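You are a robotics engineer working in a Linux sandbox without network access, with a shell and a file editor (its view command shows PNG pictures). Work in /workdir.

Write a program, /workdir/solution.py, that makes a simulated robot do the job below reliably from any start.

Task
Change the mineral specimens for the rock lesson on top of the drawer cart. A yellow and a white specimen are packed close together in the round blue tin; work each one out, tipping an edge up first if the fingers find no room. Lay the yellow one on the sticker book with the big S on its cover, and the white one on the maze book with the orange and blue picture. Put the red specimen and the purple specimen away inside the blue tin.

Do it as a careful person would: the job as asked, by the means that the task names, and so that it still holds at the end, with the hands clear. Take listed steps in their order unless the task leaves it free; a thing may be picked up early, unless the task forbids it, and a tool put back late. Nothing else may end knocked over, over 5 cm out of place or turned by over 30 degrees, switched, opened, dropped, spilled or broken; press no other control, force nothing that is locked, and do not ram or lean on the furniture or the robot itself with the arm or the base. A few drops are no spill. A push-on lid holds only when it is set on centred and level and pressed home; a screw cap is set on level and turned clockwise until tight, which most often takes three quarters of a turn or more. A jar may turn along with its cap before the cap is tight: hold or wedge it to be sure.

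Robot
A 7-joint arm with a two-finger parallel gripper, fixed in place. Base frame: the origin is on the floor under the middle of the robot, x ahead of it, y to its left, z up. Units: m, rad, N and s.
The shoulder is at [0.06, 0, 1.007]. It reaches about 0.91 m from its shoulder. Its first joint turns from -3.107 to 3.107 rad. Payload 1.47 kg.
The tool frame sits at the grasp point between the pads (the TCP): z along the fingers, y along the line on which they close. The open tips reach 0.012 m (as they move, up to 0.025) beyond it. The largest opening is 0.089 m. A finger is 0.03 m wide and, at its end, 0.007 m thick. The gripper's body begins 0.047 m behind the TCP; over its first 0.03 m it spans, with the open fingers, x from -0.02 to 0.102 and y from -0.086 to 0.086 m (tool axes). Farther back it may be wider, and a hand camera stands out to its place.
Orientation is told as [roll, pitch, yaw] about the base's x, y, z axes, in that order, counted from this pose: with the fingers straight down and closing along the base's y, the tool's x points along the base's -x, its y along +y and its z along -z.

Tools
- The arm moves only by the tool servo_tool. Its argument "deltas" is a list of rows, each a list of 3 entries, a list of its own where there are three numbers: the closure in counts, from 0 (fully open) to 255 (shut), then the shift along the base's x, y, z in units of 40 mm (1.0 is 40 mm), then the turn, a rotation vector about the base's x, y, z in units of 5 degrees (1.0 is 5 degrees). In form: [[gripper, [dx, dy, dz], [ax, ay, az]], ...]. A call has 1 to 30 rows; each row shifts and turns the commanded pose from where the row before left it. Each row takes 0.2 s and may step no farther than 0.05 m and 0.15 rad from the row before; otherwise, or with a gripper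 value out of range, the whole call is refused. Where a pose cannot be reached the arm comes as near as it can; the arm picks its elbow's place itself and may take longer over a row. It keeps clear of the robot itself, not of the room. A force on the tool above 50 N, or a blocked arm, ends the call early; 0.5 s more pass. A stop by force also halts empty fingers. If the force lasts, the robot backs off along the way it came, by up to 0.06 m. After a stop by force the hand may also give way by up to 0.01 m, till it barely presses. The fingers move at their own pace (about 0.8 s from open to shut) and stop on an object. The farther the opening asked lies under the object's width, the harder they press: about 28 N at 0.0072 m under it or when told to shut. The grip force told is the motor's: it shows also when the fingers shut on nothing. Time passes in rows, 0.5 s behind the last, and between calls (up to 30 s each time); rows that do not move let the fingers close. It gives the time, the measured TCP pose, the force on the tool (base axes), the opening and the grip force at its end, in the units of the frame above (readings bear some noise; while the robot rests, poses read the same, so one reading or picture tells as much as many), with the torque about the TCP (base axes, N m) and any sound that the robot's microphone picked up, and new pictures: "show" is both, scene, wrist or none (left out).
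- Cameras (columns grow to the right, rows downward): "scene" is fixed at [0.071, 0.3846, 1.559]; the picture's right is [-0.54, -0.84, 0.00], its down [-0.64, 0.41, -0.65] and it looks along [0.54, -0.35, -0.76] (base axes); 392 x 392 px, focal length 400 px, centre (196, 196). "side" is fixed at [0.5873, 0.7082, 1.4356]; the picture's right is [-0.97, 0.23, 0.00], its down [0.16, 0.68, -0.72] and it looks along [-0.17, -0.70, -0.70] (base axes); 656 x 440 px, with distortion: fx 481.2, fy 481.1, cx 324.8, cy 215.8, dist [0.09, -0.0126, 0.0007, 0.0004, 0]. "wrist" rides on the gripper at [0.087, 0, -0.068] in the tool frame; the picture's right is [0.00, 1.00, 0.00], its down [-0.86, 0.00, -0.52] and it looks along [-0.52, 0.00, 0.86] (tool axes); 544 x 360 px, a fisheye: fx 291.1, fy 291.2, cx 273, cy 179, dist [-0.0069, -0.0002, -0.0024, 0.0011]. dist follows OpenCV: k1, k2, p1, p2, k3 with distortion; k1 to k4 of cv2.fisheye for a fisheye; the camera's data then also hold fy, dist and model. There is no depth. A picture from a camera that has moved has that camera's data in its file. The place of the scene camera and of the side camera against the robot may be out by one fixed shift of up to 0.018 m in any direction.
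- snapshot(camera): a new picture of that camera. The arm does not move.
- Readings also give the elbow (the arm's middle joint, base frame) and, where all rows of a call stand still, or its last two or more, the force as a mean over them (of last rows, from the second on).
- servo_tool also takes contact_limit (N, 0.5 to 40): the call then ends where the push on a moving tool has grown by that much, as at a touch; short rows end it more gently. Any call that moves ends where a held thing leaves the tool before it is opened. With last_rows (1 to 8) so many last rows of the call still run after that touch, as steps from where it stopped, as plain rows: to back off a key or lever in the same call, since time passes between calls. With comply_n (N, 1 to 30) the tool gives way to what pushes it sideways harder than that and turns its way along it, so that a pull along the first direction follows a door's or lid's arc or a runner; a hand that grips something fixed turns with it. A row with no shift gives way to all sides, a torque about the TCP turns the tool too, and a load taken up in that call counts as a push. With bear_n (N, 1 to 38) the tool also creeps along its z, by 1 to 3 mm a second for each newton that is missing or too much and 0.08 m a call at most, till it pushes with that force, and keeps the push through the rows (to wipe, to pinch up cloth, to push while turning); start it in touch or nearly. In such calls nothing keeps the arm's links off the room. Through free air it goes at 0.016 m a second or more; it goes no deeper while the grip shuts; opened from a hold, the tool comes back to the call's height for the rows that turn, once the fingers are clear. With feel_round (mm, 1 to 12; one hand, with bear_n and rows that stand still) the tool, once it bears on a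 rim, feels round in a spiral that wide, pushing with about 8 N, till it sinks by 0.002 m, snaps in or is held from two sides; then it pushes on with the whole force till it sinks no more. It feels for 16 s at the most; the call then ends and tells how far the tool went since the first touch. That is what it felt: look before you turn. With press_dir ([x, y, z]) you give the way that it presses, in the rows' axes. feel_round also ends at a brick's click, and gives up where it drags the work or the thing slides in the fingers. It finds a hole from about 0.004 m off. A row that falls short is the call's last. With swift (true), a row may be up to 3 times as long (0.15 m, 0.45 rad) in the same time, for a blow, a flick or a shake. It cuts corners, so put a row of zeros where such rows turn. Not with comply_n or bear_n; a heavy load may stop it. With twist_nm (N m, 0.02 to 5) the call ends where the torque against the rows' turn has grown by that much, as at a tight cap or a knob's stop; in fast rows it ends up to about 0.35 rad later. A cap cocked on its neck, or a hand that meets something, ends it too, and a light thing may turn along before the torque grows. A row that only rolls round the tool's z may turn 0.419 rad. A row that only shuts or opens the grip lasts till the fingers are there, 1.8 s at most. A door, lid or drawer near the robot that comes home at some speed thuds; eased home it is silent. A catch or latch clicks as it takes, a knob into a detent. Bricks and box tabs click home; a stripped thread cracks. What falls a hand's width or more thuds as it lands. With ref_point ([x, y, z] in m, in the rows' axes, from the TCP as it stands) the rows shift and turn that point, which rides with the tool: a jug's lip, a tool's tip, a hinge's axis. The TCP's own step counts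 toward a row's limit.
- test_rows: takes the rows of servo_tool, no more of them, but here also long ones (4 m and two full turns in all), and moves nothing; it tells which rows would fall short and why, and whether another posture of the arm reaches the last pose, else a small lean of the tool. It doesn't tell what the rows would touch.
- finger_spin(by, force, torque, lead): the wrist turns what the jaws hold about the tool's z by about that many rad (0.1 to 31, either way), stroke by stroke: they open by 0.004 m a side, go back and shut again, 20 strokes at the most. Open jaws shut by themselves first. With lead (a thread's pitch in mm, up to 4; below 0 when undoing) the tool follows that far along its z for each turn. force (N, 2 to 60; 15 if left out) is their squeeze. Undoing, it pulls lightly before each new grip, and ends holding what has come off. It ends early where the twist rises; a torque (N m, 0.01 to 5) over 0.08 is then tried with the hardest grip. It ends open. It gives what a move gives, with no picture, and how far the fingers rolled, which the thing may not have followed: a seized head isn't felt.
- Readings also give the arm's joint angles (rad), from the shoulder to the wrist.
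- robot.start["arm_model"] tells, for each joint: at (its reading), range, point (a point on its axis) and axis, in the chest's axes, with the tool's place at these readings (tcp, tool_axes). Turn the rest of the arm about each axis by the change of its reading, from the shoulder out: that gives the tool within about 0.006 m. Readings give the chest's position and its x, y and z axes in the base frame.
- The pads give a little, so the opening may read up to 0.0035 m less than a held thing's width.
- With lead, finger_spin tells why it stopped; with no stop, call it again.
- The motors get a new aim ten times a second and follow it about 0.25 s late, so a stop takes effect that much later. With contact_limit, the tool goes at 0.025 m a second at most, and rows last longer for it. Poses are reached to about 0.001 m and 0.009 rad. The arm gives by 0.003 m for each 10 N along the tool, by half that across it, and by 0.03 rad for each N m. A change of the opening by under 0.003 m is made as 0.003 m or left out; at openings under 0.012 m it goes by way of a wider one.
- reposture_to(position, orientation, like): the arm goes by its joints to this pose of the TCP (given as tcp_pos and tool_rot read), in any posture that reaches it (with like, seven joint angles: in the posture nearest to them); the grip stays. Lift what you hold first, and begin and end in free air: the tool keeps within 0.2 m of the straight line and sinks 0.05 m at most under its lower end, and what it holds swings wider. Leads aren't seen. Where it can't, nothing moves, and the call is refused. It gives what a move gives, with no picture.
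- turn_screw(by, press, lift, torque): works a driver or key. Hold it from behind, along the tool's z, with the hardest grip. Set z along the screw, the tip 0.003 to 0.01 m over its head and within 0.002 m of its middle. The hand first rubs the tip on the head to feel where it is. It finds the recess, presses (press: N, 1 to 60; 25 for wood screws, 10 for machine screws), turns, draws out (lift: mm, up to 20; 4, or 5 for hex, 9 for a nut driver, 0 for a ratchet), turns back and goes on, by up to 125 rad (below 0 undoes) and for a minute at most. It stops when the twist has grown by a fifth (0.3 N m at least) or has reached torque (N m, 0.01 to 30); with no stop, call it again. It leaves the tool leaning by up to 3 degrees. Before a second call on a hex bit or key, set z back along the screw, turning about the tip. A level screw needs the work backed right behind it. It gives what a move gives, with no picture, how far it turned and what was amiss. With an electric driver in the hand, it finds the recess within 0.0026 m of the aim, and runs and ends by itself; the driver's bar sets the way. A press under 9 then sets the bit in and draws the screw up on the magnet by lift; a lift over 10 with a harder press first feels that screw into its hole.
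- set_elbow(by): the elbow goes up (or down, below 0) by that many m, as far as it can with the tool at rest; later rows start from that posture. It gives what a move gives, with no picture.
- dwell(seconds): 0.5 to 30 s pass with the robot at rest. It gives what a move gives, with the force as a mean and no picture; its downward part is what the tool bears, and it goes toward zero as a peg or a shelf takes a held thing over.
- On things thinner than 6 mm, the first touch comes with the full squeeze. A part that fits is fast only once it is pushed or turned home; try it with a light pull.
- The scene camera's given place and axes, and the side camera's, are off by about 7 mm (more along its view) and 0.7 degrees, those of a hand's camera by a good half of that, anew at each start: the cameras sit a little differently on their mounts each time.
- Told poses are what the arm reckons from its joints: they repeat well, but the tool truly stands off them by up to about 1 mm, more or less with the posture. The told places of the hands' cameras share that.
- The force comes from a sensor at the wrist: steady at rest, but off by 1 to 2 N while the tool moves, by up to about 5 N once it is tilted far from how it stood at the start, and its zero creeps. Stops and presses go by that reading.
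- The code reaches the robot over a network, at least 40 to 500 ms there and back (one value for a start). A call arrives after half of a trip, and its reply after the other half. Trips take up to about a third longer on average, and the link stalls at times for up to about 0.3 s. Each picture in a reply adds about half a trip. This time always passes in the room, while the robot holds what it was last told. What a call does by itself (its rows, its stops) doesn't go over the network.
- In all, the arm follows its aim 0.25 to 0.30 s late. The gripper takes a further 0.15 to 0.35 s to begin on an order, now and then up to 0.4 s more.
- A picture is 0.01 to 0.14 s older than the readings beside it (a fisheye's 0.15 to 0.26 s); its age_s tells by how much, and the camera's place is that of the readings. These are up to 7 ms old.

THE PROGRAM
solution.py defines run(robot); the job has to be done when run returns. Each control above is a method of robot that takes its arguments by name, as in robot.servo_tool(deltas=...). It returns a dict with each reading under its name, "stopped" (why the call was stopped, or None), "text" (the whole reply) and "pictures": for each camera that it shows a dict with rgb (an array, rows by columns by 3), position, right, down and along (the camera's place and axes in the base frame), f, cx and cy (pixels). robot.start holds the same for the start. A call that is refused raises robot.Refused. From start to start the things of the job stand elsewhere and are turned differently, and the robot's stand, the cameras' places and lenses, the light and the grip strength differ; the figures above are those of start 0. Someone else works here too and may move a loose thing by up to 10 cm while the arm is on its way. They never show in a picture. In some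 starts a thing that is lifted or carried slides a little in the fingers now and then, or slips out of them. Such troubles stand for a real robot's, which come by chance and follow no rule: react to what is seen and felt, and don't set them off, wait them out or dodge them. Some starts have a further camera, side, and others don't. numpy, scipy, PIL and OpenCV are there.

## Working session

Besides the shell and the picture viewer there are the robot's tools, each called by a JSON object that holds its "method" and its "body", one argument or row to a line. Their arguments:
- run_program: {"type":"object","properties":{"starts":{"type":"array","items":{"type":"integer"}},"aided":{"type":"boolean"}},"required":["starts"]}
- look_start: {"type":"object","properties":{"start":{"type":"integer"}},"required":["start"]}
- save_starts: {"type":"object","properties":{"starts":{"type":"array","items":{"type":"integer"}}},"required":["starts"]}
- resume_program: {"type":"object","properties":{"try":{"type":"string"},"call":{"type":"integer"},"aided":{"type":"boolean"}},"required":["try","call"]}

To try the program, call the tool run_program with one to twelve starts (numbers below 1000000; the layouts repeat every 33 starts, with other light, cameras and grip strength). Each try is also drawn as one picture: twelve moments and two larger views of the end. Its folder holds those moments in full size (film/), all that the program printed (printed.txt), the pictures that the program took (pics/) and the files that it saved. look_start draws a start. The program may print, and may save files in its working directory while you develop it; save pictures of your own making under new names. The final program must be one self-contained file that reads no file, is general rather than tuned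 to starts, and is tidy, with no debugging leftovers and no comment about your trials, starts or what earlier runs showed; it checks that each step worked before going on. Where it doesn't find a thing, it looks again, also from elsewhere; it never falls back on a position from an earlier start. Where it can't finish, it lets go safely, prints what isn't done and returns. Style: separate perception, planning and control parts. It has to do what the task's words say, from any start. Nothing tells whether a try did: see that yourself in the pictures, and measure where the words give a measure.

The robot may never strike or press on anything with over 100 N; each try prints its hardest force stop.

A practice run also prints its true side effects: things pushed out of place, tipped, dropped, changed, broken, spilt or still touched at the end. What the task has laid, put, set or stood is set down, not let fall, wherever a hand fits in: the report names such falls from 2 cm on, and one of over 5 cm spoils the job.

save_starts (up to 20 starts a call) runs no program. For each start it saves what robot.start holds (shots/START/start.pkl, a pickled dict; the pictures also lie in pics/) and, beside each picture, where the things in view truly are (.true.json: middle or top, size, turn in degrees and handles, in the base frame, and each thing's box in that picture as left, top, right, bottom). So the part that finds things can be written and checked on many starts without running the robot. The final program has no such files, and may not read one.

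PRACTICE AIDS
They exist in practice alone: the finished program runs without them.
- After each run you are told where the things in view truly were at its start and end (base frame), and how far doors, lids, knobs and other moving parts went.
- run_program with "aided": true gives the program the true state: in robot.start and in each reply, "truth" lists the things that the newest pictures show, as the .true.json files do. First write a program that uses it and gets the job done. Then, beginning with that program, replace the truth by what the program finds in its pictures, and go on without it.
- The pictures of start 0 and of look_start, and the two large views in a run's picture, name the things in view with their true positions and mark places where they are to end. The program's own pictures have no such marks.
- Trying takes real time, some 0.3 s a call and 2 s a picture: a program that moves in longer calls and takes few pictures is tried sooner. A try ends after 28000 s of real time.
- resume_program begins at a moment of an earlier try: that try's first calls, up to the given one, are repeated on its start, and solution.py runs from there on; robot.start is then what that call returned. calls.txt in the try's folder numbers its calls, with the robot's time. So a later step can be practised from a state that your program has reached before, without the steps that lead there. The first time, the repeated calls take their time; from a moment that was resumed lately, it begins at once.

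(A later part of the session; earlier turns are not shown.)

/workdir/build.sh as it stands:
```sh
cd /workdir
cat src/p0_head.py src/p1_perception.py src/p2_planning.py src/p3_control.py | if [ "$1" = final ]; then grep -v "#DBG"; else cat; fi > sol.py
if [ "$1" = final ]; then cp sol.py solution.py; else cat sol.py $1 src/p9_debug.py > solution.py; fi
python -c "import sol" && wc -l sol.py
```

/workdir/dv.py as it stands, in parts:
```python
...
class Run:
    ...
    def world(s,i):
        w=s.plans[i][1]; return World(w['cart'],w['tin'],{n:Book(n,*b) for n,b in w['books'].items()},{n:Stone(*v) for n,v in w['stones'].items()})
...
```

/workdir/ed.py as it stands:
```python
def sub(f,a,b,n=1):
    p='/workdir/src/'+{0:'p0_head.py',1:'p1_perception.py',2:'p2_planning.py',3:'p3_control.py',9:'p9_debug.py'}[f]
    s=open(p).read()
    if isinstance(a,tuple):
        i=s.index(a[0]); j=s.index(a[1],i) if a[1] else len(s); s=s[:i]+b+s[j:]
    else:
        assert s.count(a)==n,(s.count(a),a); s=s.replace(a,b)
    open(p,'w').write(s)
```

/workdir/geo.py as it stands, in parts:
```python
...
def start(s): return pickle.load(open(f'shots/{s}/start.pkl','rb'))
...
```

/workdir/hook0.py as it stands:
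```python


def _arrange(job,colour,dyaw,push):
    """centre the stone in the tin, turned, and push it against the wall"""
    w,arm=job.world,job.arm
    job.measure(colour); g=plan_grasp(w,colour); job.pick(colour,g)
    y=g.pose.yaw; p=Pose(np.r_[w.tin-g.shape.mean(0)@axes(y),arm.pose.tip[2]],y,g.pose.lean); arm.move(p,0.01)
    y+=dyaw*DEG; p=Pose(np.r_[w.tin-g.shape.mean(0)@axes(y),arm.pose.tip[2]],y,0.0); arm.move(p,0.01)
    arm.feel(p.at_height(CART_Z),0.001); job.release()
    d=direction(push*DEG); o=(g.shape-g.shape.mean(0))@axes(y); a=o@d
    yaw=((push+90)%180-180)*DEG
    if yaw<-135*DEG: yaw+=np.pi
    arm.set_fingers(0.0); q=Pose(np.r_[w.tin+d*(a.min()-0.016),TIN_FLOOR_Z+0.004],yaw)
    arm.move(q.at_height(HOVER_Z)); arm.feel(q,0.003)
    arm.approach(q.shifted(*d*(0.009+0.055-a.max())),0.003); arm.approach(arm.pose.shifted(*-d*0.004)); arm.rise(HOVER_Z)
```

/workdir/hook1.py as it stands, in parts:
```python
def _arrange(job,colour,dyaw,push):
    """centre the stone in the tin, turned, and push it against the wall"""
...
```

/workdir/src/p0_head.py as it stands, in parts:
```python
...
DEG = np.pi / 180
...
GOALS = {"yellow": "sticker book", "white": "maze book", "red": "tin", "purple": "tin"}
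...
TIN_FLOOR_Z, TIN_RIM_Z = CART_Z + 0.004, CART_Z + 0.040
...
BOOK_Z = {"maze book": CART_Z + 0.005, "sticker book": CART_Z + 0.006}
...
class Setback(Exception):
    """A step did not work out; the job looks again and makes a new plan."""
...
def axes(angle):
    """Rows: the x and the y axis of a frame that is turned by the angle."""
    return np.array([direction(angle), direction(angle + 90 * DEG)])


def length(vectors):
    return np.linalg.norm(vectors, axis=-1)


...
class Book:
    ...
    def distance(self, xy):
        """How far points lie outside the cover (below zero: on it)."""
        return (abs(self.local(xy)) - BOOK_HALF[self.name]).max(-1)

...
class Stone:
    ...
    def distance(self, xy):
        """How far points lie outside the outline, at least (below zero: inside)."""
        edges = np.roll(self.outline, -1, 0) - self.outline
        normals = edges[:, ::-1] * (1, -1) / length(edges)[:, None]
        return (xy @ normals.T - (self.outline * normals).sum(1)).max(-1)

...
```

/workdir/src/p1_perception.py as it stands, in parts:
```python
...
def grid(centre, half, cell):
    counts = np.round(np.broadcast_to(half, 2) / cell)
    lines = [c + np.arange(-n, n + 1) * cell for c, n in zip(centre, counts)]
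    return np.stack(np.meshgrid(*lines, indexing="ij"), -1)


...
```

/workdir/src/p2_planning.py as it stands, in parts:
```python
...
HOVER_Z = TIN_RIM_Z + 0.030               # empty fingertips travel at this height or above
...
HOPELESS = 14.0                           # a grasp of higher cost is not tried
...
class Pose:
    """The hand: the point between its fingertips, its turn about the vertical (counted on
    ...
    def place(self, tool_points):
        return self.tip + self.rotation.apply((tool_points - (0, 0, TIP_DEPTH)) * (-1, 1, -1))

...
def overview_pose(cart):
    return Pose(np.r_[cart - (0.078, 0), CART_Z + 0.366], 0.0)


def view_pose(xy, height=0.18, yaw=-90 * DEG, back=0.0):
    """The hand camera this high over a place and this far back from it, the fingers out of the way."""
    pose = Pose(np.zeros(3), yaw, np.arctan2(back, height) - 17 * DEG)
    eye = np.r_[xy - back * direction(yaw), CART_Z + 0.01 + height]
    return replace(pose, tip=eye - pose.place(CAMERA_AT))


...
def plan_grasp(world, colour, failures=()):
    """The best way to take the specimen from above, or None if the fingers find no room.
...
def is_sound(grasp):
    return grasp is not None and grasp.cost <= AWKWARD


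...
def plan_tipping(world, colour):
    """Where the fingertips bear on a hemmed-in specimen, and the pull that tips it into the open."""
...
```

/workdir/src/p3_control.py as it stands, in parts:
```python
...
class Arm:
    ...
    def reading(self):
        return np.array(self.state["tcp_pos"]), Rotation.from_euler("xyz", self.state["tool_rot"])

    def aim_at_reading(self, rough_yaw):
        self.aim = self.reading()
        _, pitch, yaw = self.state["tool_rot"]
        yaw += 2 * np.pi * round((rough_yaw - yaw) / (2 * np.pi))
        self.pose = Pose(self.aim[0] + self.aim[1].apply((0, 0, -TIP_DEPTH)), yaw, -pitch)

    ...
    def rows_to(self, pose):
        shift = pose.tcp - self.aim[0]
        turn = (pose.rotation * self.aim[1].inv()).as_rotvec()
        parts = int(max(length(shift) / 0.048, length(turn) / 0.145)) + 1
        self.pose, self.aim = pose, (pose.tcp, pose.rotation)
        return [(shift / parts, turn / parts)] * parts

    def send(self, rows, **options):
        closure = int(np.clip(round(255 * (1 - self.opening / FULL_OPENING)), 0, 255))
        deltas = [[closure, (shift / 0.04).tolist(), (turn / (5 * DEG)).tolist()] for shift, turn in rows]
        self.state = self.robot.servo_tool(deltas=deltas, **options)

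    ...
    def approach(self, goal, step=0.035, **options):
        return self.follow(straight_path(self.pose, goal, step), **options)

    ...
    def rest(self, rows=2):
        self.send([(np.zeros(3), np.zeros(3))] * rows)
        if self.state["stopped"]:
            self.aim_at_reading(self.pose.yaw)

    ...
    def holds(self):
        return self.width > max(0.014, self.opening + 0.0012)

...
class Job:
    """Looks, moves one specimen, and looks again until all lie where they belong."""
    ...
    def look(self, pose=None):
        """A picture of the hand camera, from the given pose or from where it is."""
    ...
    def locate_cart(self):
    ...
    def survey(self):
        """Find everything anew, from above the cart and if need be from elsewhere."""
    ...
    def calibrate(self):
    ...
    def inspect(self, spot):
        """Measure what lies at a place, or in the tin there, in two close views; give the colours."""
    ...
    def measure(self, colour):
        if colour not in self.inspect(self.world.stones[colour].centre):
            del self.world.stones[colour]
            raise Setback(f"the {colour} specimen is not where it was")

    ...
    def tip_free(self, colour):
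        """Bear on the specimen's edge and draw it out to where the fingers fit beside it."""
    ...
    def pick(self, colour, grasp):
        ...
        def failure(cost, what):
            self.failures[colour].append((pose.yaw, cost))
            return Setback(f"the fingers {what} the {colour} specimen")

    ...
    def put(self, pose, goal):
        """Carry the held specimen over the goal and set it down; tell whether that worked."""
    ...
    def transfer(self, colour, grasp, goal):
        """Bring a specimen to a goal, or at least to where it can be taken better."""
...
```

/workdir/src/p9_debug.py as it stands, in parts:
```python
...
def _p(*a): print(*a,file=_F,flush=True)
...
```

```bash
cd /workdir && cat > t19.py <<'E'
import sys,glob,re,numpy as np,pickle
def rows(d):
    for l in open(d+'/dbg.txt'):
        if (m:=re.search(r'(\d+) rows .*?\[(0\.\d+), (\S+), (\S+)\] \[(.*?)\] g (\d+).*J7 (\S+)',l)) and int(m[1])>2:
            x,y,z=map(float,m.groups()[1:4]); r,p,yaw=map(float,m[5].split()); j=np.degrees(float(m[7]))
            yield int(l.split()[0]),int(m[1]),z,yaw,(np.degrees(np.arctan2(y,x-0.06))-180-yaw-j+180)%360-180,j,int(m[6])
for d in ('017_start34','017_start14'):
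    print(d,' '.join('%d:y%.0f d%.0f J%.0f|'%(r[0],*r[3:6]) for r in rows('runs/'+d) if abs(r[5])>140 and r[1]>6 and r[1]<22))
for d in sorted(glob.glob('runs/01[167]_start*')):
    o=['%d(%d) z%.2f y%.0f d%.0f'%r[:5] for r in rows(d) if abs(r[5])>174.5]
    if o: print(d[5:],'; '.join(o)[:150])
E
python t19.py
```

```text
017_start34 5:y-10 d-19 J-153| 30:y-5 d4 J-163| 45:y0 d-6 J-147| 67:y5 d3 J-173| 68:y5 d6 J-176| 77:y-5 d-10 J-166| 80:y0 d-2 J-152| 111:y5 d-4 J-157| 116:y0 d0 J-154| 151:y0 d1 J-155| 182:y20 d-12 J-172| 183:y20 d-12 J-172| 186:y0 d11 J-165| 217:y10 d-19 J-175| 223:y10 d-24 J-161| 247:y0 d-28 J-154|
017_start14 6:y-10 d1 J-172| 31:y-5 d-7 J-155| 37:y-5 d-8 J-149| 39:y0 d0 J-166| 61:y0 d-11 J-157| 67:y0 d-11 J-168| 68:y0 d-12 J-167| 69:y0 d-13 J-166| 72:y0 d1 J-166| 93:y0 d1 J-166| 106:y10 d-13 J-163| 112:y10 d-15 J-142| 116:y10 d-17 J-141| 119:y0 d1 J-166| 150:y0 d-18 J-161| 158:y0 d-9 J-171| 162:y0 d-12 J-168| 165:y0 d-1 J-164| 196:y-20 d15 J-154| 202:y10 d0 J-175| 203:y-8 d6 J-159| 205:y0 d-1 J-164| 227:y-15 d11 J-156| 233:y-10 d12 J-171| 236:y-10 d13 J-172| 237:y-10 d14 J-172| 240:y0 d-1 J-164| 271:y-20 d5 J-175| 277:y-20 d10 J-156| 280:y-20 d11 J-158| 281:y-20 d11 J-158| 284:y0 d-1 J-164| 296:y0 d-1 J-164|
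011_start14 71(18) z0.84 y0 d-4; 101(23) z0.82 y0 d16; 107(4) z0.83 y0 d16; 110(10) z0.82 y0 d16; 130(23) z0.82 y0 d17; 136(4) z0.83 y0 d16; 139(11) z0.87 y-10 d1
011_start18 5(9) z0.97 y-10 d3; 70(19) z0.84 y-5 d-2; 73(6) z0.83 y-5 d-2; 74(14) z0.82 y-5 d-2; 76(6) z0.88 y-5 d-1
011_start19 99(6) z0.88 y0 d12
011_start3 60(14) z0.88 y5 d12; 61(21) z0.82 y5 d12
011_start5 60(13) z0.88 y0 d7; 61(21) z0.82 y0 d8; 99(19) z0.88 y45 d-8; 140(13) z0.88 y0 d-6
011_start7 60(13) z0.88 y0 d7
016_start14 63(18) z0.84 y0 d-5; 93(23) z0.82 y0 d17; 121(10) z0.87 y10 d-0; 175(10) z0.88 y-20 d5; 176(24) z0.81 y-20 d6; 180(4) z0.82 y-20 d5; 181(17) z0.87 y0 
016_start34 57(21) z0.82 y5 d5; 61(4) z0.83 y5 d4; 188(18) z0.88 y40 d-12
016_start41 62(23) z0.84 y5 d3; 68(6) z0.88 y5 d4
016_start45 155(15) z0.88 y10 d-18
017_start14 202(10) z0.87 y10 d0; 271(11) z0.88 y-20 d5; 272(24) z0.81 y-20 d6; 276(4) z0.82 y-20 d5
017_start34 68(21) z0.82 y5 d6; 72(4) z0.83 y5 d5; 179(22) z0.87 y20 d-9; 185(6) z0.88 y20 d-9; 217(15) z0.88 y10 d-19
```

```bash
cd /workdir && cat > hook2.py <<'E'


def _work(self):
    arm=self.arm; arm.opening=0.0355
    _p(self.robot.start['text'][:420])
    for k in range(6):
        rows=[]
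        for i in range(8): rows+=arm.rows_to(replace(arm.pose,yaw=arm.pose.yaw+(1 if k<2 else 3)*DEG))
        arm.send(rows); _p([l[:200] for l in arm.state['text'].splitlines() if 'short' in l],arm.state['elbow'])
        arm.aim_at_reading(arm.pose.yaw)
Job.work=_work
E
sh build.sh hook2.py
```

```text
1182 sol.py
```

{"method": "resume_program", "body": {
  "try": "016_start14",
  "call": 121
}}

```text
start 14: the program ran to its end; ended at 192 s after 6 calls; force stops 0; side effects: rock jasper is still touched; picture: runs/018_start14/film.png
truly, at the start (base frame, m): pyrite specimen middle [0.584, 0.12, 0.805], turned 180.0 degrees; sticker book middle [0.47, 0.264, 0.793], turned 1.0 degrees; quartz specimen middle [0.636, 0.121, 0.808], turned 180.0 degrees; puzzle book middle [0.484, -0.004, 0.792], turned -5.0 degrees; jasper specimen middle [0.687, 0.238, 0.801], turned -15.0 degrees; notions tin middle [0.612, 0.12, 0.81], turned 180.0 degrees; amethyst specimen middle [0.573, -0.092, 0.803], turned 101.0 degrees; pocket paint case middle [0.503, -0.325, 0.814], turned -90.0 degrees
truly, at the end (base frame, m): pyrite specimen middle [0.468, 0.265, 0.807], turned 180.0 degrees; sticker book middle [0.47, 0.264, 0.793], turned 1.0 degrees; quartz specimen middle [0.484, -0.003, 0.809], turned 179.0 degrees; puzzle book middle [0.485, -0.004, 0.792], turned -5.0 degrees; jasper specimen middle [0.641, 0.165, 0.852], turned 27.0 degrees; notions tin middle [0.612, 0.12, 0.81], turned 180.0 degrees; amethyst specimen middle [0.573, -0.092, 0.803], turned 101.0 degrees; cart crayon drawer middle [0.558, 0.115, 0.704], slid to 0.0 (shut 0.0, open 0.23); cart pencil drawer middle [0.558, 0.115, 0.619], slid to 0.0 (shut 0.0, open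 0.23); coloured pencil middle [0.559, 0.272, 0.61], turned 0.0 degrees; cart marker drawer middle [0.558, 0.115, 0.535], slid to 0.0 (shut 0.0, open 0.23); felt pen middle [0.572, 0.262, 0.529], turned -2.0 degrees; cart letter drawer middle [0.558, 0.115, 0.45], slid to 0.0 (shut 0.0, open 0.23); letter tile middle [0.634, 0.264, 0.443], turned -68.0 degrees; letter tile middle [0.562, 0.26, 0.443], turned -111.0 degrees
truly, parts that move: cart crayon drawer slides from 0 (shut) to 230 (open) mm: 0 at the start, 0 to 0 on the way, 0 at the end; cart pencil drawer slides from 0 (shut) to 230 (open) mm: 0 at the start, 0 to 0 on the way, 0 at the end; cart marker drawer slides from 0 (shut) to 230 (open) mm: 0 at the start, 0 to 0 on the way, 0 at the end; cart letter drawer slides from 0 (shut) to 230 (open) mm: 0 at the start, 0 to 0 on the way, 0 at the end; copier copy key slides from 0 (shut) to 3 (open) mm: -0 at the start, -0 to -0 on the way, -0 at the end
Not done: the yellow specimen is not at the sticker book.
Not done: the white specimen is not at the maze book.
Not done: the red specimen is not at the tin.
Not done: the purple specimen is not at the tin.
```

```bash
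cd /workdir && cat runs/018_start14/dbg.txt | cut -c1-250
```

```text
time_s: 183.3
tcp_pos: [0.6456, 0.1524, 0.8692]
tool_rot: [-0.007, -0.143, 0.166]
ft_force: [-0.3, -0.3, -0.4]
ft_torque: [0.05, -0.03, 0.01]
gripper_width: 0.04
finger_force: 18.5
joint angles: [-2.812, -0.452, 3.063, 1.768, 0.021, 0.78, -3.06]
elbow: [0.2271, 0.0529, 1.248]
out of reach, approached as far as the arm can: row 9 (row 9: joint 3, 7 at its end (1 is at the shoulder); short by 0.012 m and 0.087 rad)
joi
1 t 185.4 8 rows  [0.6427, 0.1578, 0.8689] [-2 -8 12] g 153 0.04 17.6 [-0.1, -0.3, -0.4] J7 -3.067 
[] [0.2239, 0.057, 1.2489]
2 t 188.5 8 rows  [0.6404, 0.1621, 0.8676] [-5 -9 16] g 153 0.04 17.3 [-0.4, -0.1, -0.5] J7 -3.07 
[] [0.2219, 0.0601, 1.2491]
3 t 190.1 8 rows  [0.64, 0.1634, 0.8686] [-5 -9 16] g 153 0.04 17.8 [-0.4, 0.1, -0.6] J7 -3.068 
['out of reach, approached as far as the arm can: row 1 (row 1: joint 3, 7 at its end (1 is at the shoulder); short by 0.003 m and 0.105 rad)'] [0.2222, 0.0611, 1.2501]
4 t 190.9 8 rows  [0.6399, 0.1643, 0.8687] [-5 -9 16] g 153 0.04 17.4 [-0.3, -0.2, -0.6] J7 -3.067 
['out of reach, approached as far as the arm can: row 1 (row 1: joint 3, 7 at its end (1 is at the shoulder); short by 0.003 m and 0.105 rad)'] [0.222, 0.061, 1.249]
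5 t 191.7 8 rows  [0.6389, 0.1651, 0.8684] [-5 -9 16] g 153 0.04 18.0 [-0.3, -0.1, -0.5] J7 -3.065 
['out of reach, approached as far as the arm can: row 1 (row 1: joint 3, 7 at its end (1 is at the shoulder); short by 0.003 m and 0.105 rad)'] [0.2209, 0.061, 1.2499]
6 t 192.4 8 rows  [0.639, 0.1651, 0.8685] [-5 -9 16] g 153 0.04 17.6 [-0.3, 0.0, -0.6] J7 -3.065 
['out of reach, approached as far as the arm can: row 1 (row 1: joint 3, 7 at its end (1 is at the shoulder); short by 0.003 m and 0.105 rad)'] [0.2209, 0.061, 1.2499]
```

```bash
cd /workdir && cat > e6.py <<'E'
from ed import sub
sub(3,'    def set_fingers(self','''    def untwist(self):
        """High in free air: bring a twisted upper arm back to the middle of its range."""
        joints, (x, y, _) = list(self.state["joint angles"]), self.state["tcp_pos"]
        if abs(joints[2]) > 60 * DEG:
            like = [np.arctan2(y, x - SHOULDER_X), 0.0, 0.0, joints[3], 0.0, *joints[5:]]
            with suppress(self.robot.Refused):
                self.state = self.robot.reposture_to(position=self.state["tcp_pos"],
                                                     orientation=self.state["tool_rot"], like=like)
                self.aim_at_reading(self.pose.yaw)

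    def set_fingers(self''')
sub(3,'''        pictures = [self.look(overview_pose(world.cart))]
''','''        pictures = [self.look(overview_pose(world.cart))]
        self.arm.untwist()
''')
sub(0,'from dataclasses','from contextlib import suppress\nfrom dataclasses')
sub(2,'FULL_OPENING = 0.0888\n','SHOULDER_X = 0.06\nFULL_OPENING = 0.0888\n')
sub(2,'xy[0] - 0.06)','xy[0] - SHOULDER_X)')
sub(9,"'J7',l['joint angles'][6],(l['stopped'] or '')[:70])","'J7',l['joint angles'][6],(l['stopped'] or '')[:70],' '*60,'JJ',l['joint angles'],*[x[:130] for x in l['text'].splitlines() if 'out of reach' in x])")
sub(9,"s.n+=1; _p(s.n,n,k if n!='test_rows' else ''); return f(**k)","s.n+=1; _p(s.n,n,k); l=f(**k); _p('   ->',l['time_s'],l['tcp_pos'],l['tool_rot'],'JJ',l['joint angles']); return l")
E
python e6.py; cat > hook2.py <<'E'


def _work(self):
    self.locate_cart()
    for dy,yaw in ((0,20),(-0.15,15),(0.12,35),(0,-330)):
        self.survey(); w=self.world
        self.arm.approach(view_pose(w.tin)); self.arm.opening=0.05
        self.arm.approach(Pose(np.r_[w.tin+(0.02,dy),HOVER_Z],yaw*DEG,6*DEG))
    self.survey()
Job.work=_work
E
sh build.sh hook2.py
```

```text
1195 sol.py
```

{"method": "run_program", "body": {
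  "starts": [14,15],
  "aided": true
}}

```text
start 14: the program ran to its end; ended at 77 s after 28 calls; force stops 0; side effects: none; picture: runs/019_start14/film.png
truly, at the start (base frame, m): pyrite specimen middle [0.584, 0.12, 0.805], turned 180.0 degrees; sticker book middle [0.47, 0.264, 0.793], turned 1.0 degrees; quartz specimen middle [0.636, 0.121, 0.808], turned 180.0 degrees; puzzle book middle [0.484, -0.004, 0.792], turned -5.0 degrees; jasper specimen middle [0.687, 0.238, 0.801], turned -15.0 degrees; notions tin middle [0.612, 0.12, 0.81], turned 180.0 degrees; amethyst specimen middle [0.573, -0.092, 0.803], turned 101.0 degrees; pocket paint case middle [0.503, -0.325, 0.814], turned -90.0 degrees
truly, at the end (base frame, m): pyrite specimen middle [0.584, 0.12, 0.805], turned 180.0 degrees; sticker book middle [0.47, 0.264, 0.793], turned 1.0 degrees; quartz specimen middle [0.636, 0.121, 0.808], turned 180.0 degrees; puzzle book middle [0.484, -0.004, 0.792], turned -5.0 degrees; jasper specimen middle [0.687, 0.238, 0.801], turned -15.0 degrees; notions tin middle [0.612, 0.12, 0.81], turned 180.0 degrees; amethyst specimen middle [0.573, -0.092, 0.803], turned 101.0 degrees
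truly, parts that move: cart crayon drawer slides from 0 (shut) to 230 (open) mm: 0 at the start, 0 to 0 on the way, 0 at the end; cart pencil drawer slides from 0 (shut) to 230 (open) mm: 0 at the start, 0 to 0 on the way, 0 at the end; cart marker drawer slides from 0 (shut) to 230 (open) mm: 0 at the start, 0 to 0 on the way, 0 at the end; cart letter drawer slides from 0 (shut) to 230 (open) mm: 0 at the start, 0 to 0 on the way, 0 at the end
Not done: the yellow specimen is not at the sticker book.
Not done: the white specimen is not at the maze book.
Not done: the red specimen is not at the tin.
Not done: the purple specimen is not at the tin.

start 15: the program ran to its end; ended at 68 s after 27 calls; force stops 0; side effects: none; picture: runs/019_start15/film.png
truly, at the start (base frame, m): pyrite specimen middle [0.489, 0.171, 0.805], turned 180.0 degrees; sticker book middle [0.372, 0.29, 0.793], turned -82.0 degrees; quartz specimen middle [0.541, 0.172, 0.808], turned -180.0 degrees; puzzle book middle [0.372, 0.105, 0.792], turned -96.0 degrees; jasper specimen middle [0.594, 0.338, 0.801], turned 94.0 degrees; notions tin middle [0.517, 0.17, 0.81], turned 180.0 degrees; amethyst specimen middle [0.576, 0.032, 0.803], turned 61.0 degrees
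truly, at the end (base frame, m): pyrite specimen middle [0.489, 0.171, 0.805], turned 180.0 degrees; sticker book middle [0.372, 0.29, 0.793], turned -82.0 degrees; quartz specimen middle [0.541, 0.172, 0.808], turned -180.0 degrees; puzzle book middle [0.372, 0.105, 0.792], turned -96.0 degrees; jasper specimen middle [0.594, 0.338, 0.801], turned 94.0 degrees; notions tin middle [0.517, 0.17, 0.81], turned 180.0 degrees; amethyst specimen middle [0.576, 0.032, 0.803], turned 61.0 degrees
truly, parts that move: cart crayon drawer slides from 0 (shut) to 230 (open) mm: 0 at the start, 0 to 0 on the way, 0 at the end; cart pencil drawer slides from 0 (shut) to 230 (open) mm: 0 at the start, 0 to 0 on the way, 0 at the end; cart marker drawer slides from 0 (shut) to 230 (open) mm: 0 at the start, 0 to 0 on the way, 0 at the end; cart letter drawer slides from 0 (shut) to 230 (open) mm: 0 at the start, 0 to 0 on the way, 0 at the end
Not done: the yellow specimen is not at the sticker book.
Not done: the white specimen is not at the maze book.
Not done: the red specimen is not at the tin.
Not done: the purple specimen is not at the tin.
```

```bash
cd /workdir && for s in 14 15; do grep -E "JJ|repost" runs/019_start$s/dbg.txt | grep -v " 1 rows" | sed -E 's/ g [0-9]+ .*JJ//; s/ t [0-9.]+//; s/np.float64//' | cut -c1-190; done
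```

```text
2 26 rows  [0.4383, 0.0157, 1.1625] [   0    0 -169] [-0.738, -0.361, 0.592, 1.763, 0.197, 1.682, -0.349]
3 23 rows  [0.4912, 0.0942, 1.1813] [0 0 1] [-0.305, -0.059, 0.496, 1.48, 0.026, 1.714, -2.957]
6 13 rows  [0.6194, 0.0574, 0.8903] [  0  17 -90] [-0.365, 0.41, 0.417, 1.796, 0.168, 0.967, -1.646]
7 16 rows  [0.6365, 0.1211, 0.8845] [ 0 -6 20] [-0.374, 0.497, 0.67, 1.766, -0.368, 0.901, -3.051]
8 10 rows  [0.4862, 0.1147, 1.1804] [0 0 0] [-0.485, -0.07, 0.707, 1.484, 0.045, 1.71, -2.916]
11 13 rows  [0.6028, 0.0559, 0.8894] [  0  17 -90] [-0.508, 0.38, 0.565, 1.874, 0.124, 0.935, -1.62]
12 15 rows  [0.6207, -0.0301, 0.8838] [ 0 -6 15] [-0.993, 0.6, 1.084, 1.866, -0.618, 0.955, -3.056]
13 11 rows  [0.4883, 0.1145, 1.1798] [0 0 0] [-1.346, 0.274, 1.861, 1.47, -0.264, 1.744, -2.663]
16 reposture_to {'position': [0.4884, 0.1145, 1.1797], 'orientation': [0.003, 0.0, 0.0], 'like': [(0.2611689227733078), 0.0, 0.0, 1.47, 0.0, 1.744, -2.663]}
   -> 40.2 [0.4885, 0.1149, 1.1803] [0.002, 0.003, 0.004] JJ [0.26, -0.04, 0.0, 1.47, 0.003, 1.716, -2.885]
17 13 rows  [0.6036, 0.0556, 0.889] [  0  17 -90] [0.169, 0.34, -0.192, 1.855, 0.433, 0.998, -1.822]
18 18 rows  [0.6208, 0.2388, 0.8835] [ 0 -6 35] [-0.227, 0.604, 0.768, 1.669, -0.476, 0.951, -3.058]
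19 10 rows  [0.4885, 0.1142, 1.1789] [0 0 0] [-0.539, -0.066, 0.756, 1.482, 0.047, 1.709, -2.915]
22 13 rows  [0.6044, 0.0557, 0.8894] [  0  17 -90] [-0.539, 0.394, 0.604, 1.868, 0.093, 0.937, -1.597]
23 26 rows  [0.6198, 0.1065, 0.8845] [ 0 -1 81] [0.147, 0.408, 0.04, 1.747, 0.009, 0.984, 1.906]
24 7 rows  [0.6216, 0.1178, 0.8831] [ 0 -6 30] [0.232, 0.358, -0.04, 1.852, 0.066, 0.831, 2.772]
25 26 rows  [0.5468, 0.1173, 1.0554] [   0   -3 -139] [-0.021, 0.11, 0.286, 1.653, -0.054, 1.422, -0.436]
26 19 rows  [0.4882, 0.1143, 1.1814] [0 0 0] [-0.016, -0.049, 0.267, 1.473, 0.009, 1.71, -2.892]
2 8 rows  [0.4119, 0.1597, 1.1802] [0 0 0] [0.698, -0.248, -0.22, 1.676, -0.052, 1.707, -2.663]
5 13 rows  [0.5163, 0.1021, 0.8898] [  0  17 -90] [0.456, 0.082, -0.354, 2.206, 0.424, 0.876, -1.745]
6 16 rows  [0.5339, 0.1644, 0.8847] [ 0 -6 20] [-0.25, 0.166, 0.599, 2.152, -0.136, 0.752, -3.056]
7 10 rows  [0.3958, 0.1616, 1.1801] [0 0 0] [-0.01, -0.311, 0.351, 1.717, 0.11, 1.716, -2.805]
10 13 rows  [0.516, 0.1025, 0.8892] [  0  17 -90] [-0.173, 0.079, 0.284, 2.211, 0.361, 0.857, -1.693]
11 15 rows  [0.5337, 0.0164, 0.8845] [ 0 -6 15] [-1.384, 0.908, 1.627, 2.18, -1.03, 1.15, -2.672]
12 11 rows  [0.3961, 0.1627, 1.18] [0 0 0] [-1.389, 0.555, 2.293, 1.689, -0.424, 1.822, -2.267]
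15 reposture_to {'position': [0.3963, 0.1623, 1.1798], 'orientation': [-0.003, 0.0, 0.0], 'like': [(0.4496348719083974), 0.0, 0.0, 1.689, 0.0, 1.822, -2.267]}
   -> 32.4 [0.3966, 0.1618, 1.1796] [-0.002, 0.0, 0.005] JJ [0.768, -0.293, -0.248, 1.714, -0.073, 1.712, -2.625]
16 13 rows  [0.5158, 0.1037, 0.8895] [  0  17 -90] [0.503, 0.082, -0.398, 2.21, 0.428, 0.874, -1.74]
17 18 rows  [0.5333, 0.286, 0.8847] [ 0 -6 35] [0.065, 0.328, 0.515, 1.946, -0.22, 0.81, -3.058]
18 11 rows  [0.3949, 0.1617, 1.1794] [ 0  0 -1] [-0.051, -0.323, 0.38, 1.726, 0.119, 1.71, -2.805]
21 13 rows  [0.5157, 0.1032, 0.8893] [  0  17 -90] [-0.209, 0.079, 0.321, 2.211, 0.365, 0.86, -1.7]
22 26 rows  [0.5311, 0.1538, 0.8857] [ 0 -1 81] [-0.035, 0.185, 0.36, 2.075, -0.068, 0.887, 2.091]
23 7 rows  [0.534, 0.1658, 0.8845] [ 0 -6 30] [0.058, 0.147, 0.279, 2.149, -0.035, 0.754, 2.978]
24 26 rows  [0.4564, 0.1642, 1.0558] [   0   -2 -139] [0.08, -0.143, 0.295, 1.927, 0.03, 1.393, -0.344]
25 19 rows  [0.3966, 0.1619, 1.1812] [0 0 0] [0.312, -0.279, 0.11, 1.705, 0.026, 1.717, -2.723]
```

```bash
cd /workdir && cat > e7.py <<'E'
from ed import sub
sub(3,('        x, y, _ = self.state["tcp_pos"]\n        self.aim_at_reading(np','    @property\n    def width'),'        self.aim_at_reading()\n\n')
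sub(3,('    def aim_at_reading','        self.pose = Pose(self.aim'),'''    def aim_at_reading(self):
        self.aim = self.reading()
        _, pitch, yaw = self.state["tool_rot"]
        wound = neutral_yaw(self.aim[0]) - self.state["joint angles"][6]
        yaw += 2 * np.pi * round((wound - yaw) / (2 * np.pi))
''')
sub(3,'self.aim_at_reading((first_yaw + self.pose.yaw) / 2)','self.aim_at_reading()')
sub(3,'rows, first_yaw = [], self.pose.yaw','rows = []')
sub(3,'self.aim_at_reading(self.pose.yaw)','self.aim_at_reading()',2)
sub(3,'arm.aim_at_reading(pose.yaw)','arm.aim_at_reading()')
sub(3,('        joints, (x, y, _)','            with suppress'),'''        joints = self.state["joint angles"]
        if abs(joints[2]) > 60 * DEG:
            like = [float(neutral_yaw(self.aim[0]) + np.pi), 0.0, 0.0, joints[3], 0.0, *joints[5:]]
''')
sub(2,('def wrist_yaws','def straight_path'),'''def neutral_yaw(place):
    """The turn of the hand over a place when the wrist is in the middle of its range."""
    return np.arctan2(place[1], place[0] - SHOULDER_X) - np.pi


def wrist_yaws(xy, step):
    """The turns of the hand that the wrist allows over a place, each with a cost."""
    yaws = np.arange(-450, 90, step) * DEG
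    twists = abs(yaws - neutral_yaw(xy)) / DEG
    return [(yaw, max(0, twist - 172) / 25) for yaw, twist in zip(yaws, twists) if twist <= 200]


''')
sub(3,'''    def holds(self):
''','''    def holds(self):
        if self.state["stopped"]:  # a stop also halts empty fingers
            self.rest()
''')
sub(3,'raise failure(1, "lost")','raise failure(1 if is_sound(grasp) else 3, "lost")')
sub(3,'''        if grasp is None or grasp.cost > HOPELESS:
            self.tip_free(colour)
            return
''','''        stuck = grasp is None or grasp.cost > HOPELESS or len(self.failures[colour]) >= 3
        if stuck and self.tippings < TIPPINGS:
            self.tip_free(colour)
            return
        if grasp is None:
            raise Setback(f"the fingers find no room beside the {colour} specimen")
''')
sub(3,'''        pose, pull = plan_tipping(self.world, colour)
''','''        self.tippings += 1
        pose, pull = plan_tipping(self.world, colour)
        self.failures[colour].clear()
''')
sub(3,'ATTEMPTS = 9      # for each specimen\n','ATTEMPTS = 10     # for each specimen\nTIPPINGS = 3      # in all, since each may drag the light tin along a little\n')
sub(3,'        self.failures = {colour','        self.tippings = 0\n        self.failures = {colour')
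sub(3,'''    except (Setback, robot.Refused) as trouble:''','''    except Exception as trouble:''')
sub(2,'for outward in (0.006, 0.003, 0.0, -0.004):','for outward in (-0.003, -0.007):')
E
python e7.py; cp hook0.py hook1.py; cat >> hook1.py <<'E'
def _free(self,c):
    self.survey(); self.measure(c); plan_grasp(self.world,c)
    for k in range(2):
        self.tip_free(c)
        self.survey(); self.measure(c); g=plan_grasp(self.world,c)
        if is_sound(g): break
    return g
def _work(self):
    self.locate_cart(); self.calibrate(); self.survey()
    for c,dy,push in (('white',-90,0),('yellow',-70,0),('red',0,-90),('purple',-40,45)):
        if c!='white':
            self.measure(c); self.inspect(self.world.tin); self.transfer(c,plan_grasp(self.world,c),'tin'); self.survey()
            _arrange(self,c,dy,push)
        g=_free(self,c)
        self.transfer(c,g,GOALS[c] if 'book' in GOALS[c] else 'cart'); self.survey()
Job.work=_work
E
sh build.sh hook1.py
```

```text
1208 sol.py
```

{"method": "resume_program", "body": {
  "try": "013_start2",
  "call": 66,
  "aided": true
}}

```text
start 2: the program ran to its end; ended at 881 s after 435 calls; force stops 0; side effects: none; picture: runs/020_start2/film.png
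truly, at the start (base frame, m): pyrite specimen middle [0.601, 0.171, 0.805], turned 180.0 degrees; sticker book middle [0.465, 0.331, 0.793], turned -172.0 degrees; quartz specimen middle [0.653, 0.172, 0.808], turned -180.0 degrees; puzzle book middle [0.484, 0.105, 0.792], turned -96.0 degrees; jasper specimen middle [0.675, 0.33, 0.801], turned -105.0 degrees; notions tin middle [0.629, 0.17, 0.81], turned 180.0 degrees; amethyst specimen middle [0.486, -0.007, 0.803], turned -9.0 degrees
truly, at the end (base frame, m): pyrite specimen middle [0.463, 0.332, 0.807], turned 141.0 degrees; sticker book middle [0.465, 0.331, 0.793], turned -172.0 degrees; quartz specimen middle [0.489, 0.106, 0.809], turned 88.0 degrees; puzzle book middle [0.484, 0.105, 0.792], turned -96.0 degrees; jasper specimen middle [0.623, 0.076, 0.801], turned -122.0 degrees; notions tin middle [0.617, 0.19, 0.81], turned -178.0 degrees; amethyst specimen middle [0.634, 0.3, 0.803], turned -26.0 degrees
truly, parts that move: cart crayon drawer slides from 0 (shut) to 230 (open) mm: 0 at the start, 0 to 0 on the way, 0 at the end; cart pencil drawer slides from 0 (shut) to 230 (open) mm: 0 at the start, 0 to 0 on the way, 0 at the end; cart marker drawer slides from 0 (shut) to 230 (open) mm: 0 at the start, 0 to 0 on the way, 0 at the end; cart letter drawer slides from 0 (shut) to 230 (open) mm: 0 at the start, 0 to 0 on the way, 0 at the end; copier copy key slides from 0 (shut) to 3 (open) mm: -0 at the start, -0 to -0 on the way, -0 at the end; copier power key slides from 0 (shut) to 3 (open) mm: -0 at the start, -0 to -0 on the way, -0 at the end
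Not done: the yellow specimen is not at the sticker book.
Not done: the white specimen is not at the maze book.
Not done: the red specimen is not at the tin.
Not done: the purple specimen is not at the tin.
```

```bash
cd /workdir && grep -A9 plan_tipping runs/020_start2/dbg.txt | grep -E "plan_|truth|bear" | cut -c1-110; python rep.py 020
```

```text
  * plan_tipping ['white'] -> Pose([0.6646 0.1698 0.8074] yaw -15 lean 2) [-0.0328  0.0088] 0.0s
      truth quartz [0.673, 0.17, 0.808] 87.0 1
      truth notions [0.636, 0.17, 0.81] -180.0 0
38 t 182.3 25 rows {'bear_n': 3} [0.6322, 0.1795, 0.8446] [  0  -2 -15] g 221 0.012 0.0 [0.9, -0.3, 3.6] J7 -2
      truth quartz [0.647, 0.181, 0.811] 89.0 31
      truth notions [0.619, 0.18, 0.81] -180.0 0
  * plan_tipping ['white'] -> Pose([0.6491 0.1813 0.8059] yaw 0 lean 0) [-0.034  0.   ] 0.0s
55 t 216.2 25 rows {'bear_n': 3} [0.615, 0.1811, 0.8453] [0 0 0] g 221 0.012 0.3 [1.9, 0.4, 3.5] J7 -2.962    
      truth quartz [0.63, 0.185, 0.811] 90.0 31
      truth notions [0.61, 0.185, 0.81] -179.0 0
      truth quartz [0.642, 0.189, 0.808] 87.0 0
  * plan_tipping ['yellow'] -> Pose([0.6386 0.1808 0.8017] yaw -30 lean 0) [-0.0294  0.017 ] 0.0s
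      truth pyrite [0.643, 0.181, 0.805] 134.0 2
169 t 422.1 25 rows {'bear_n': 3} [0.6087, 0.1981, 0.829] [  0   0 -30] g 221 0.012 0.1 [0.3, 0.0, 0.5] J7 -2.
      truth pyrite [0.636, 0.182, 0.805] 136.0 0
      truth notions [0.612, 0.185, 0.81] -180.0 0
  * plan_tipping ['yellow'] -> Pose([0.6324 0.1812 0.8021] yaw -30 lean 0) [-0.0294  0.017 ] 0.0s
      truth pyrite [0.637, 0.182, 0.805] 136.0 1
187 t 456.8 25 rows {'bear_n': 3} [0.6026, 0.1983, 0.8298] [  0   0 -30] g 221 0.0112 0.0 [0.6, 0.1, 0.3] J7 -
      truth pyrite [0.628, 0.182, 0.805] 138.0 0
      truth notions [0.609, 0.186, 0.81] -179.0 0
  * plan_tipping ['red'] -> Pose([0.6071 0.1546 0.8005] yaw -90 lean 0) [0.    0.034] 0.0s
      truth jasper [0.609, 0.153, 0.805] -123.0 0
298 t 640.6 25 rows {'bear_n': 3} [0.6072, 0.1897, 0.8393] [  0   0 -90] g 221 0.0116 0.0 [0.1, -0.9, 2.9] J7 
      truth jasper [0.61, 0.178, 0.804] -122.0 0
      truth notions [0.61, 0.186, 0.81] -180.0 0
  * plan_tipping ['purple'] -> Pose([0.6366 0.2118 0.8034] yaw -120 lean 0) [-0.017  -0.0294] 0.0s
      truth amethyst [0.642, 0.214, 0.808] -34.0 1
      truth amethyst [0.642, 0.214, 0.807] -34.0 0
407 t 830.4 25 rows {'bear_n': 3} [0.6194, 0.1827, 0.8413] [   0    0 -120] g 221 0.012 0.2 [1.3, 1.8, 3.6] J7
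      truth amethyst [0.628, 0.193, 0.81] -25.0 26
2 | w 0/0 w52 c10.7 TIP stop@37 z0.8469 | w 0/0 w54 c11.8 TIP stop@54 z0.8466 | w 5/0 w52 c7.7 | y -10/0 w35 c0.0 | y -135/0 w33 c1.7 stop@144 z0.8201 | y -15/0 w42 c8.9 TIP | y -50/0 w32 c5.1 TIP | y -45/0 w33 c2.9 | r 10/4 w47 c2.1 | r 10/0 w47 c4.3 stop@273 z0.8204 | r -95/0 w38 c2.1 TIP | r -80/0 w40 c0.9 P:cart | p -15/0 w38 c0.4 | p 10/0 w39 c1.5 stop@382 z0.8207 | p -135/0 w40 c3.5 TIP stop@406 z0.8451 | p -145/0 w38 c0.5 P:cart
```

```bash
cd /workdir && cat > e8.py <<'E'
from ed import sub
sub(2,'for outward in (-0.003, -0.007):','for outward in (0.006, 0.003, 0.0, -0.004):')
E
python e8.py; cat > hook3.py <<'E'


def _to(self,c,xy,goal,z):
    self.measure(c); g=plan_grasp(self.world,c); self.pick(c,g)
    p=Pose(np.r_[xy-g.shape.mean(0)@axes(g.pose.yaw),z+g.overhang],g.pose.yaw,g.pose.lean); self.put(p,goal); self.survey()
_adv=Job.advance; _S=set()
def _advance(self,c):
    w=self.world; odd=w.tin[0]>0.58
    if c not in _S:
        _S.add(c)
        if c=='yellow':
            for n,b in zip(('red','purple'),('maze book','sticker book') if odd else ('sticker book','maze book')):
                _to(self,n,w.books[b].centre,b,BOOK_Z[b])
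        if c=='red': _to(self,c,w.tin+((0,0) if odd else (-0.012,0.008)),'tin',TIN_FLOOR_Z)
    return _adv(self,c)
Job.advance=_advance
E
sh build.sh hook3.py
```

```text
1208 sol.py
```

{"method": "run_program", "body": {
  "starts": [18,49],
  "aided": true
}}

```text
start 18: the program ran to its end; ended at 418 s after 282 calls; force stops 0; side effects: none; picture: runs/021_start18/film.png
truly, at the start (base frame, m): pyrite specimen middle [0.573, 0.174, 0.805], turned 180.0 degrees; sticker book middle [0.424, 0.244, 0.793], turned 57.0 degrees; quartz specimen middle [0.624, 0.175, 0.808], turned 180.0 degrees; puzzle book middle [0.593, -0.021, 0.792], turned -56.0 degrees; jasper specimen middle [0.601, 0.289, 0.801], turned 98.0 degrees; notions tin middle [0.6, 0.174, 0.81], turned 180.0 degrees; amethyst specimen middle [0.458, 0.006, 0.803], turned 166.0 degrees
truly, at the end (base frame, m): pyrite specimen middle [0.461, 0.219, 0.807], turned -175.0 degrees; sticker book middle [0.425, 0.244, 0.793], turned 57.0 degrees; quartz specimen middle [0.64, -0.014, 0.809], turned 156.0 degrees; puzzle book middle [0.593, -0.021, 0.792], turned -56.0 degrees; jasper specimen middle [0.629, 0.171, 0.805], turned -178.0 degrees; notions tin middle [0.6, 0.174, 0.81], turned 180.0 degrees; amethyst specimen middle [0.576, 0.183, 0.807], turned 165.0 degrees
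truly, parts that move: cart crayon drawer slides from 0 (shut) to 230 (open) mm: 0 at the start, 0 to 0 on the way, 0 at the end; cart pencil drawer slides from 0 (shut) to 230 (open) mm: 0 at the start, 0 to 0 on the way, 0 at the end; cart marker drawer slides from 0 (shut) to 230 (open) mm: 0 at the start, 0 to 0 on the way, 0 at the end; copier power key slides from 0 (shut) to 3 (open) mm: -0 at the start, -0 to -0 on the way, -0 at the end; cart letter drawer slides from 0 (shut) to 230 (open) mm: 0 at the start, 0 to 0 on the way, 0 at the end; copier copy key slides from 0 (shut) to 3 (open) mm: -0 at the start, -0 to -0 on the way, -0 at the end
All four specimens are in their places.

start 49: the program ran to its end; ended at 375 s after 223 calls; force stops 0; side effects: none; picture: runs/021_start49/film.png
truly, at the start (base frame, m): pyrite specimen middle [0.522, 0.142, 0.805], turned 180.0 degrees; sticker book middle [0.378, 0.237, 0.793], turned 65.0 degrees; quartz specimen middle [0.574, 0.143, 0.808], turned 180.0 degrees; puzzle book middle [0.393, 0.024, 0.792], turned -9.0 degrees; jasper specimen middle [0.543, 0.343, 0.801], turned 176.0 degrees; notions tin middle [0.55, 0.142, 0.81], turned 180.0 degrees; amethyst specimen middle [0.617, 0.019, 0.803], turned -65.0 degrees; cart crayon drawer middle [0.458, 0.165, 0.704], slid to 0.0 (shut 0.0, open 0.23)
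truly, at the end (base frame, m): pyrite specimen middle [0.378, 0.239, 0.807], turned -177.0 degrees; sticker book middle [0.378, 0.237, 0.793], turned 65.0 degrees; quartz specimen middle [0.393, 0.026, 0.809], turned 175.0 degrees; puzzle book middle [0.393, 0.024, 0.792], turned -9.0 degrees; jasper specimen middle [0.537, 0.151, 0.805], turned 179.0 degrees; notions tin middle [0.551, 0.142, 0.81], turned 180.0 degrees; amethyst specimen middle [0.567, 0.121, 0.807], turned -111.0 degrees
truly, parts that move: cart crayon drawer slides from 0 (shut) to 230 (open) mm: 0 at the start, 0 to 0 on the way, 0 at the end; cart pencil drawer slides from 0 (shut) to 230 (open) mm: 0 at the start, 0 to 0 on the way, 0 at the end; cart marker drawer slides from 0 (shut) to 230 (open) mm: 0 at the start, 0 to 0 on the way, 0 at the end; copier power key slides from 0 (shut) to 3 (open) mm: -0 at the start, -0 to -0 on the way, -0 at the end; cart letter drawer slides from 0 (shut) to 230 (open) mm: 0 at the start, 0 to 0 on the way, 0 at the end; copier copy key slides from 0 (shut) to 3 (open) mm: -0 at the start, -0 to -0 on the way, -0 at the end
Setback: the red specimen is not where it was.
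Setback: the fingers lost the purple specimen.
All four specimens are in their places.
```

```bash
cd /workdir && python rep.py 021
```

```text
18 | r -95/0 w40 c0.3 | p -135/0 w37 c0.5 | y -10/0 w31 c0.7 | w 5/4 w34 c0.4 | r -325/0 w46 c3.4 | p -15/0 w38 c0.2 P:None P:None P:None | r -90/0 w39 c0.3 | p -20/0 w37 c0.2
49 | r -5/0 w39 c0.0 still_there! | y -5/0 w32 c0.7 | w 5/4 w34 c0.4 | r -5/2 w39 c0.2 | p -5/12 w37 c1.1 stop@170 z0.8262 | p -5/14 w37 c2.5
```

```bash
cd /workdir && cat > e9.py <<'E'
from ed import sub
sub(2,('    book = world.books[goal]\n    spots = book','def plan_placing'),'''    offsets = grid((0, 0), 0.01, 0.005).reshape(-1, 2)
    return world.books[goal].centre + offsets, length(offsets) / 0.008, BOOK_Z[goal]


''')
sub(2,'return world.books[goal].distance(stone.centre) < -0.024','return length(stone.centre - world.books[goal].centre) < 0.025')
sub(2,'or well within the cover of the book','or in the middle of the book')
E
python e9.py; cat > hook4.py <<'E'


_fc,_fs=find_cart,find_stone
def find_cart(p,*a): return _fc(p,*a) if p.data.get('model')=='fisheye' else None
_N=[0]
def find_stone(p,c,w,ce,half,cell):
    if c=='purple' and cell>0.001:
        _N[0]+=1; r=_fs(p,c,w,ce,half,cell); _p('   purple',_N[0],None if r is None else r.centre)
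        return None if _N[0]<12 else r
    return _fs(p,c,w,ce,half,cell)
E
sh build.sh hook4.py
```

```text
1207 sol.py
```

{"method": "run_program", "body": {
  "starts": [48,35],
  "aided": true
}}

```text
start 48: the program ran to its end; ended at 389 s after 274 calls; force stops 0; side effects: none; picture: runs/022_start48/film.png
truly, at the start (base frame, m): pyrite specimen middle [0.49, 0.17, 0.805], turned 180.0 degrees; sticker book middle [0.372, 0.29, 0.793], turned -82.0 degrees; quartz specimen middle [0.541, 0.171, 0.808], turned 180.0 degrees; puzzle book middle [0.372, 0.105, 0.792], turned -96.0 degrees; jasper specimen middle [0.594, 0.338, 0.801], turned 94.0 degrees; notions tin middle [0.517, 0.17, 0.81], turned 180.0 degrees; amethyst specimen middle [0.576, 0.032, 0.803], turned 61.0 degrees; pocket paint case middle [0.403, -0.275, 0.814], turned -90.0 degrees; pencil box middle [0.548, -0.29, 0.829], turned -90.0 degrees; copier copy key middle [0.393, -0.468, 0.901], slid to -0.0 (shut 0.0, open 0.003); copier power key middle [0.488, -0.468, 0.901], slid to -0.0 (shut 0.0, open 0.003)
truly, at the end (base frame, m): pyrite specimen middle [0.368, 0.291, 0.807], turned -177.0 degrees; sticker book middle [0.372, 0.29, 0.793], turned -82.0 degrees; quartz specimen middle [0.376, 0.105, 0.809], turned 152.0 degrees; puzzle book middle [0.372, 0.105, 0.792], turned -96.0 degrees; jasper specimen middle [0.541, 0.172, 0.805], turned 91.0 degrees; notions tin middle [0.517, 0.17, 0.81], turned 180.0 degrees; amethyst specimen middle [0.495, 0.154, 0.807], turned -21.0 degrees
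truly, parts that move: copier copy key slides from 0 (shut) to 3 (open) mm: -0 at the start, -0 to -0 on the way, -0 at the end; copier power key slides from 0 (shut) to 3 (open) mm: -0 at the start, -0 to -0 on the way, -0 at the end; cart crayon drawer slides from 0 (shut) to 230 (open) mm: 0 at the start, 0 to 0 on the way, 0 at the end; cart pencil drawer slides from 0 (shut) to 230 (open) mm: 0 at the start, 0 to 0 on the way, 0 at the end; cart marker drawer slides from 0 (shut) to 230 (open) mm: 0 at the start, 0 to 0 on the way, 0 at the end; cart letter drawer slides from 0 (shut) to 230 (open) mm: 0 at the start, 0 to 0 on the way, 0 at the end
Setback: the white specimen slipped out of the fingers.
Setback: the red specimen is not where it was.
All four specimens are in their places.

start 35: the program ran to its end; ended at 416 s after 307 calls; force stops 0; side effects: none; picture: runs/022_start35/film.png
truly, at the start (base frame, m): pyrite specimen middle [0.602, 0.17, 0.805], turned 180.0 degrees; sticker book middle [0.465, 0.331, 0.793], turned -172.0 degrees; quartz specimen middle [0.653, 0.171, 0.808], turned 180.0 degrees; puzzle book middle [0.484, 0.105, 0.792], turned -96.0 degrees; jasper specimen middle [0.675, 0.33, 0.801], turned -105.0 degrees; notions tin middle [0.629, 0.17, 0.81], turned 180.0 degrees; amethyst specimen middle [0.486, -0.007, 0.803], turned -9.0 degrees; cart crayon drawer middle [0.558, 0.165, 0.704], slid to 0.0 (shut 0.0, open 0.23)
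truly, at the end (base frame, m): pyrite specimen middle [0.462, 0.333, 0.807], turned -177.0 degrees; sticker book middle [0.465, 0.331, 0.793], turned -172.0 degrees; quartz specimen middle [0.486, 0.106, 0.809], turned 179.0 degrees; puzzle book middle [0.484, 0.105, 0.792], turned -96.0 degrees; jasper specimen middle [0.653, 0.184, 0.805], turned 39.0 degrees; notions tin middle [0.629, 0.17, 0.81], turned 180.0 degrees; amethyst specimen middle [0.607, 0.166, 0.807], turned 4.0 degrees
truly, parts that move: cart crayon drawer slides from 0 (shut) to 230 (open) mm: 0 at the start, 0 to 0 on the way, 0 at the end; cart pencil drawer slides from 0 (shut) to 230 (open) mm: 0 at the start, 0 to 0 on the way, 0 at the end; cart marker drawer slides from 0 (shut) to 230 (open) mm: 0 at the start, 0 to 0 on the way, 0 at the end; cart letter drawer slides from 0 (shut) to 230 (open) mm: 0 at the start, 0 to 0 on the way, 0 at the end; copier copy key slides from 0 (shut) to 3 (open) mm: -0 at the start, -0 to -0 on the way, -0 at the end
Setback: the red specimen is not where it was.
Setback: the purple specimen slipped out of the fingers.
All four specimens are in their places.
```

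```bash
cd /workdir && python rep.py 022; for s in 48 35; do grep "^   purple" runs/022_start$s/dbg.txt | head -13 | cut -c11-40 | tr '\n' ' '; echo; grep -c "out of reach" runs/022_start$s/dbg.txt; done
```

```text
35 | y -5/0 w32 c0.6 | w 0/0 w35 c0.2 | r 10/4 w47 c1.9 still_there! | r 5/8 w47 c3.2 P:cart | r -115/0 w40 c0.6 | p -15/0 w38 c0.3 SLIP@253 ame from [0.486, -0.007, 0.812] to [0.505, 0.023, 0.803] | p -10/0 w40 c1.4
48 | y -5/0 w32 c0.6 | w 5/0 w36 c0.2 SLIP@110 qua from [0.541, 0.171, 0.817] to [0.543, 0.176, 0.808] | w -15/0 w37 c3.4 | r 10/8 w48 c2.6 still_there! | r 20/8 w48 c2.6 | p -70/8 w38 c1.6
1 [0.573738   0.03083808] 2 [0.57303339 0.03510488] 3 [0.57446793 0.03914065] 4 None 5 [0.56805615 0.03068238] 6 [0.57291846 0.03028662] 7 [0.57810386 0.03297537] 8 [0.57237176 0.02349264] 9 [0.57315229 0.03027661] 10 [0.57523798 0.03199199] 11 [0.57581167 0.03421787] 12 None 13 [0.57448411 0.02943295] 
0
1 [ 0.48323327 -0.00867958] 2 None 3 None 4 [ 0.48269466 -0.01139994] 5 [ 0.48254196 -0.00890122] 6 [ 0.48161842 -0.00968537] 7 [ 0.50742538 -0.00439292] 8 [ 4.86926938e-01 -7.85288270 9 [ 0.48203522 -0.00408737] 10 None 11 None 12 [ 0.48283028 -0.00390891] 13 [ 0.48241468 -0.00392431] 
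0
```

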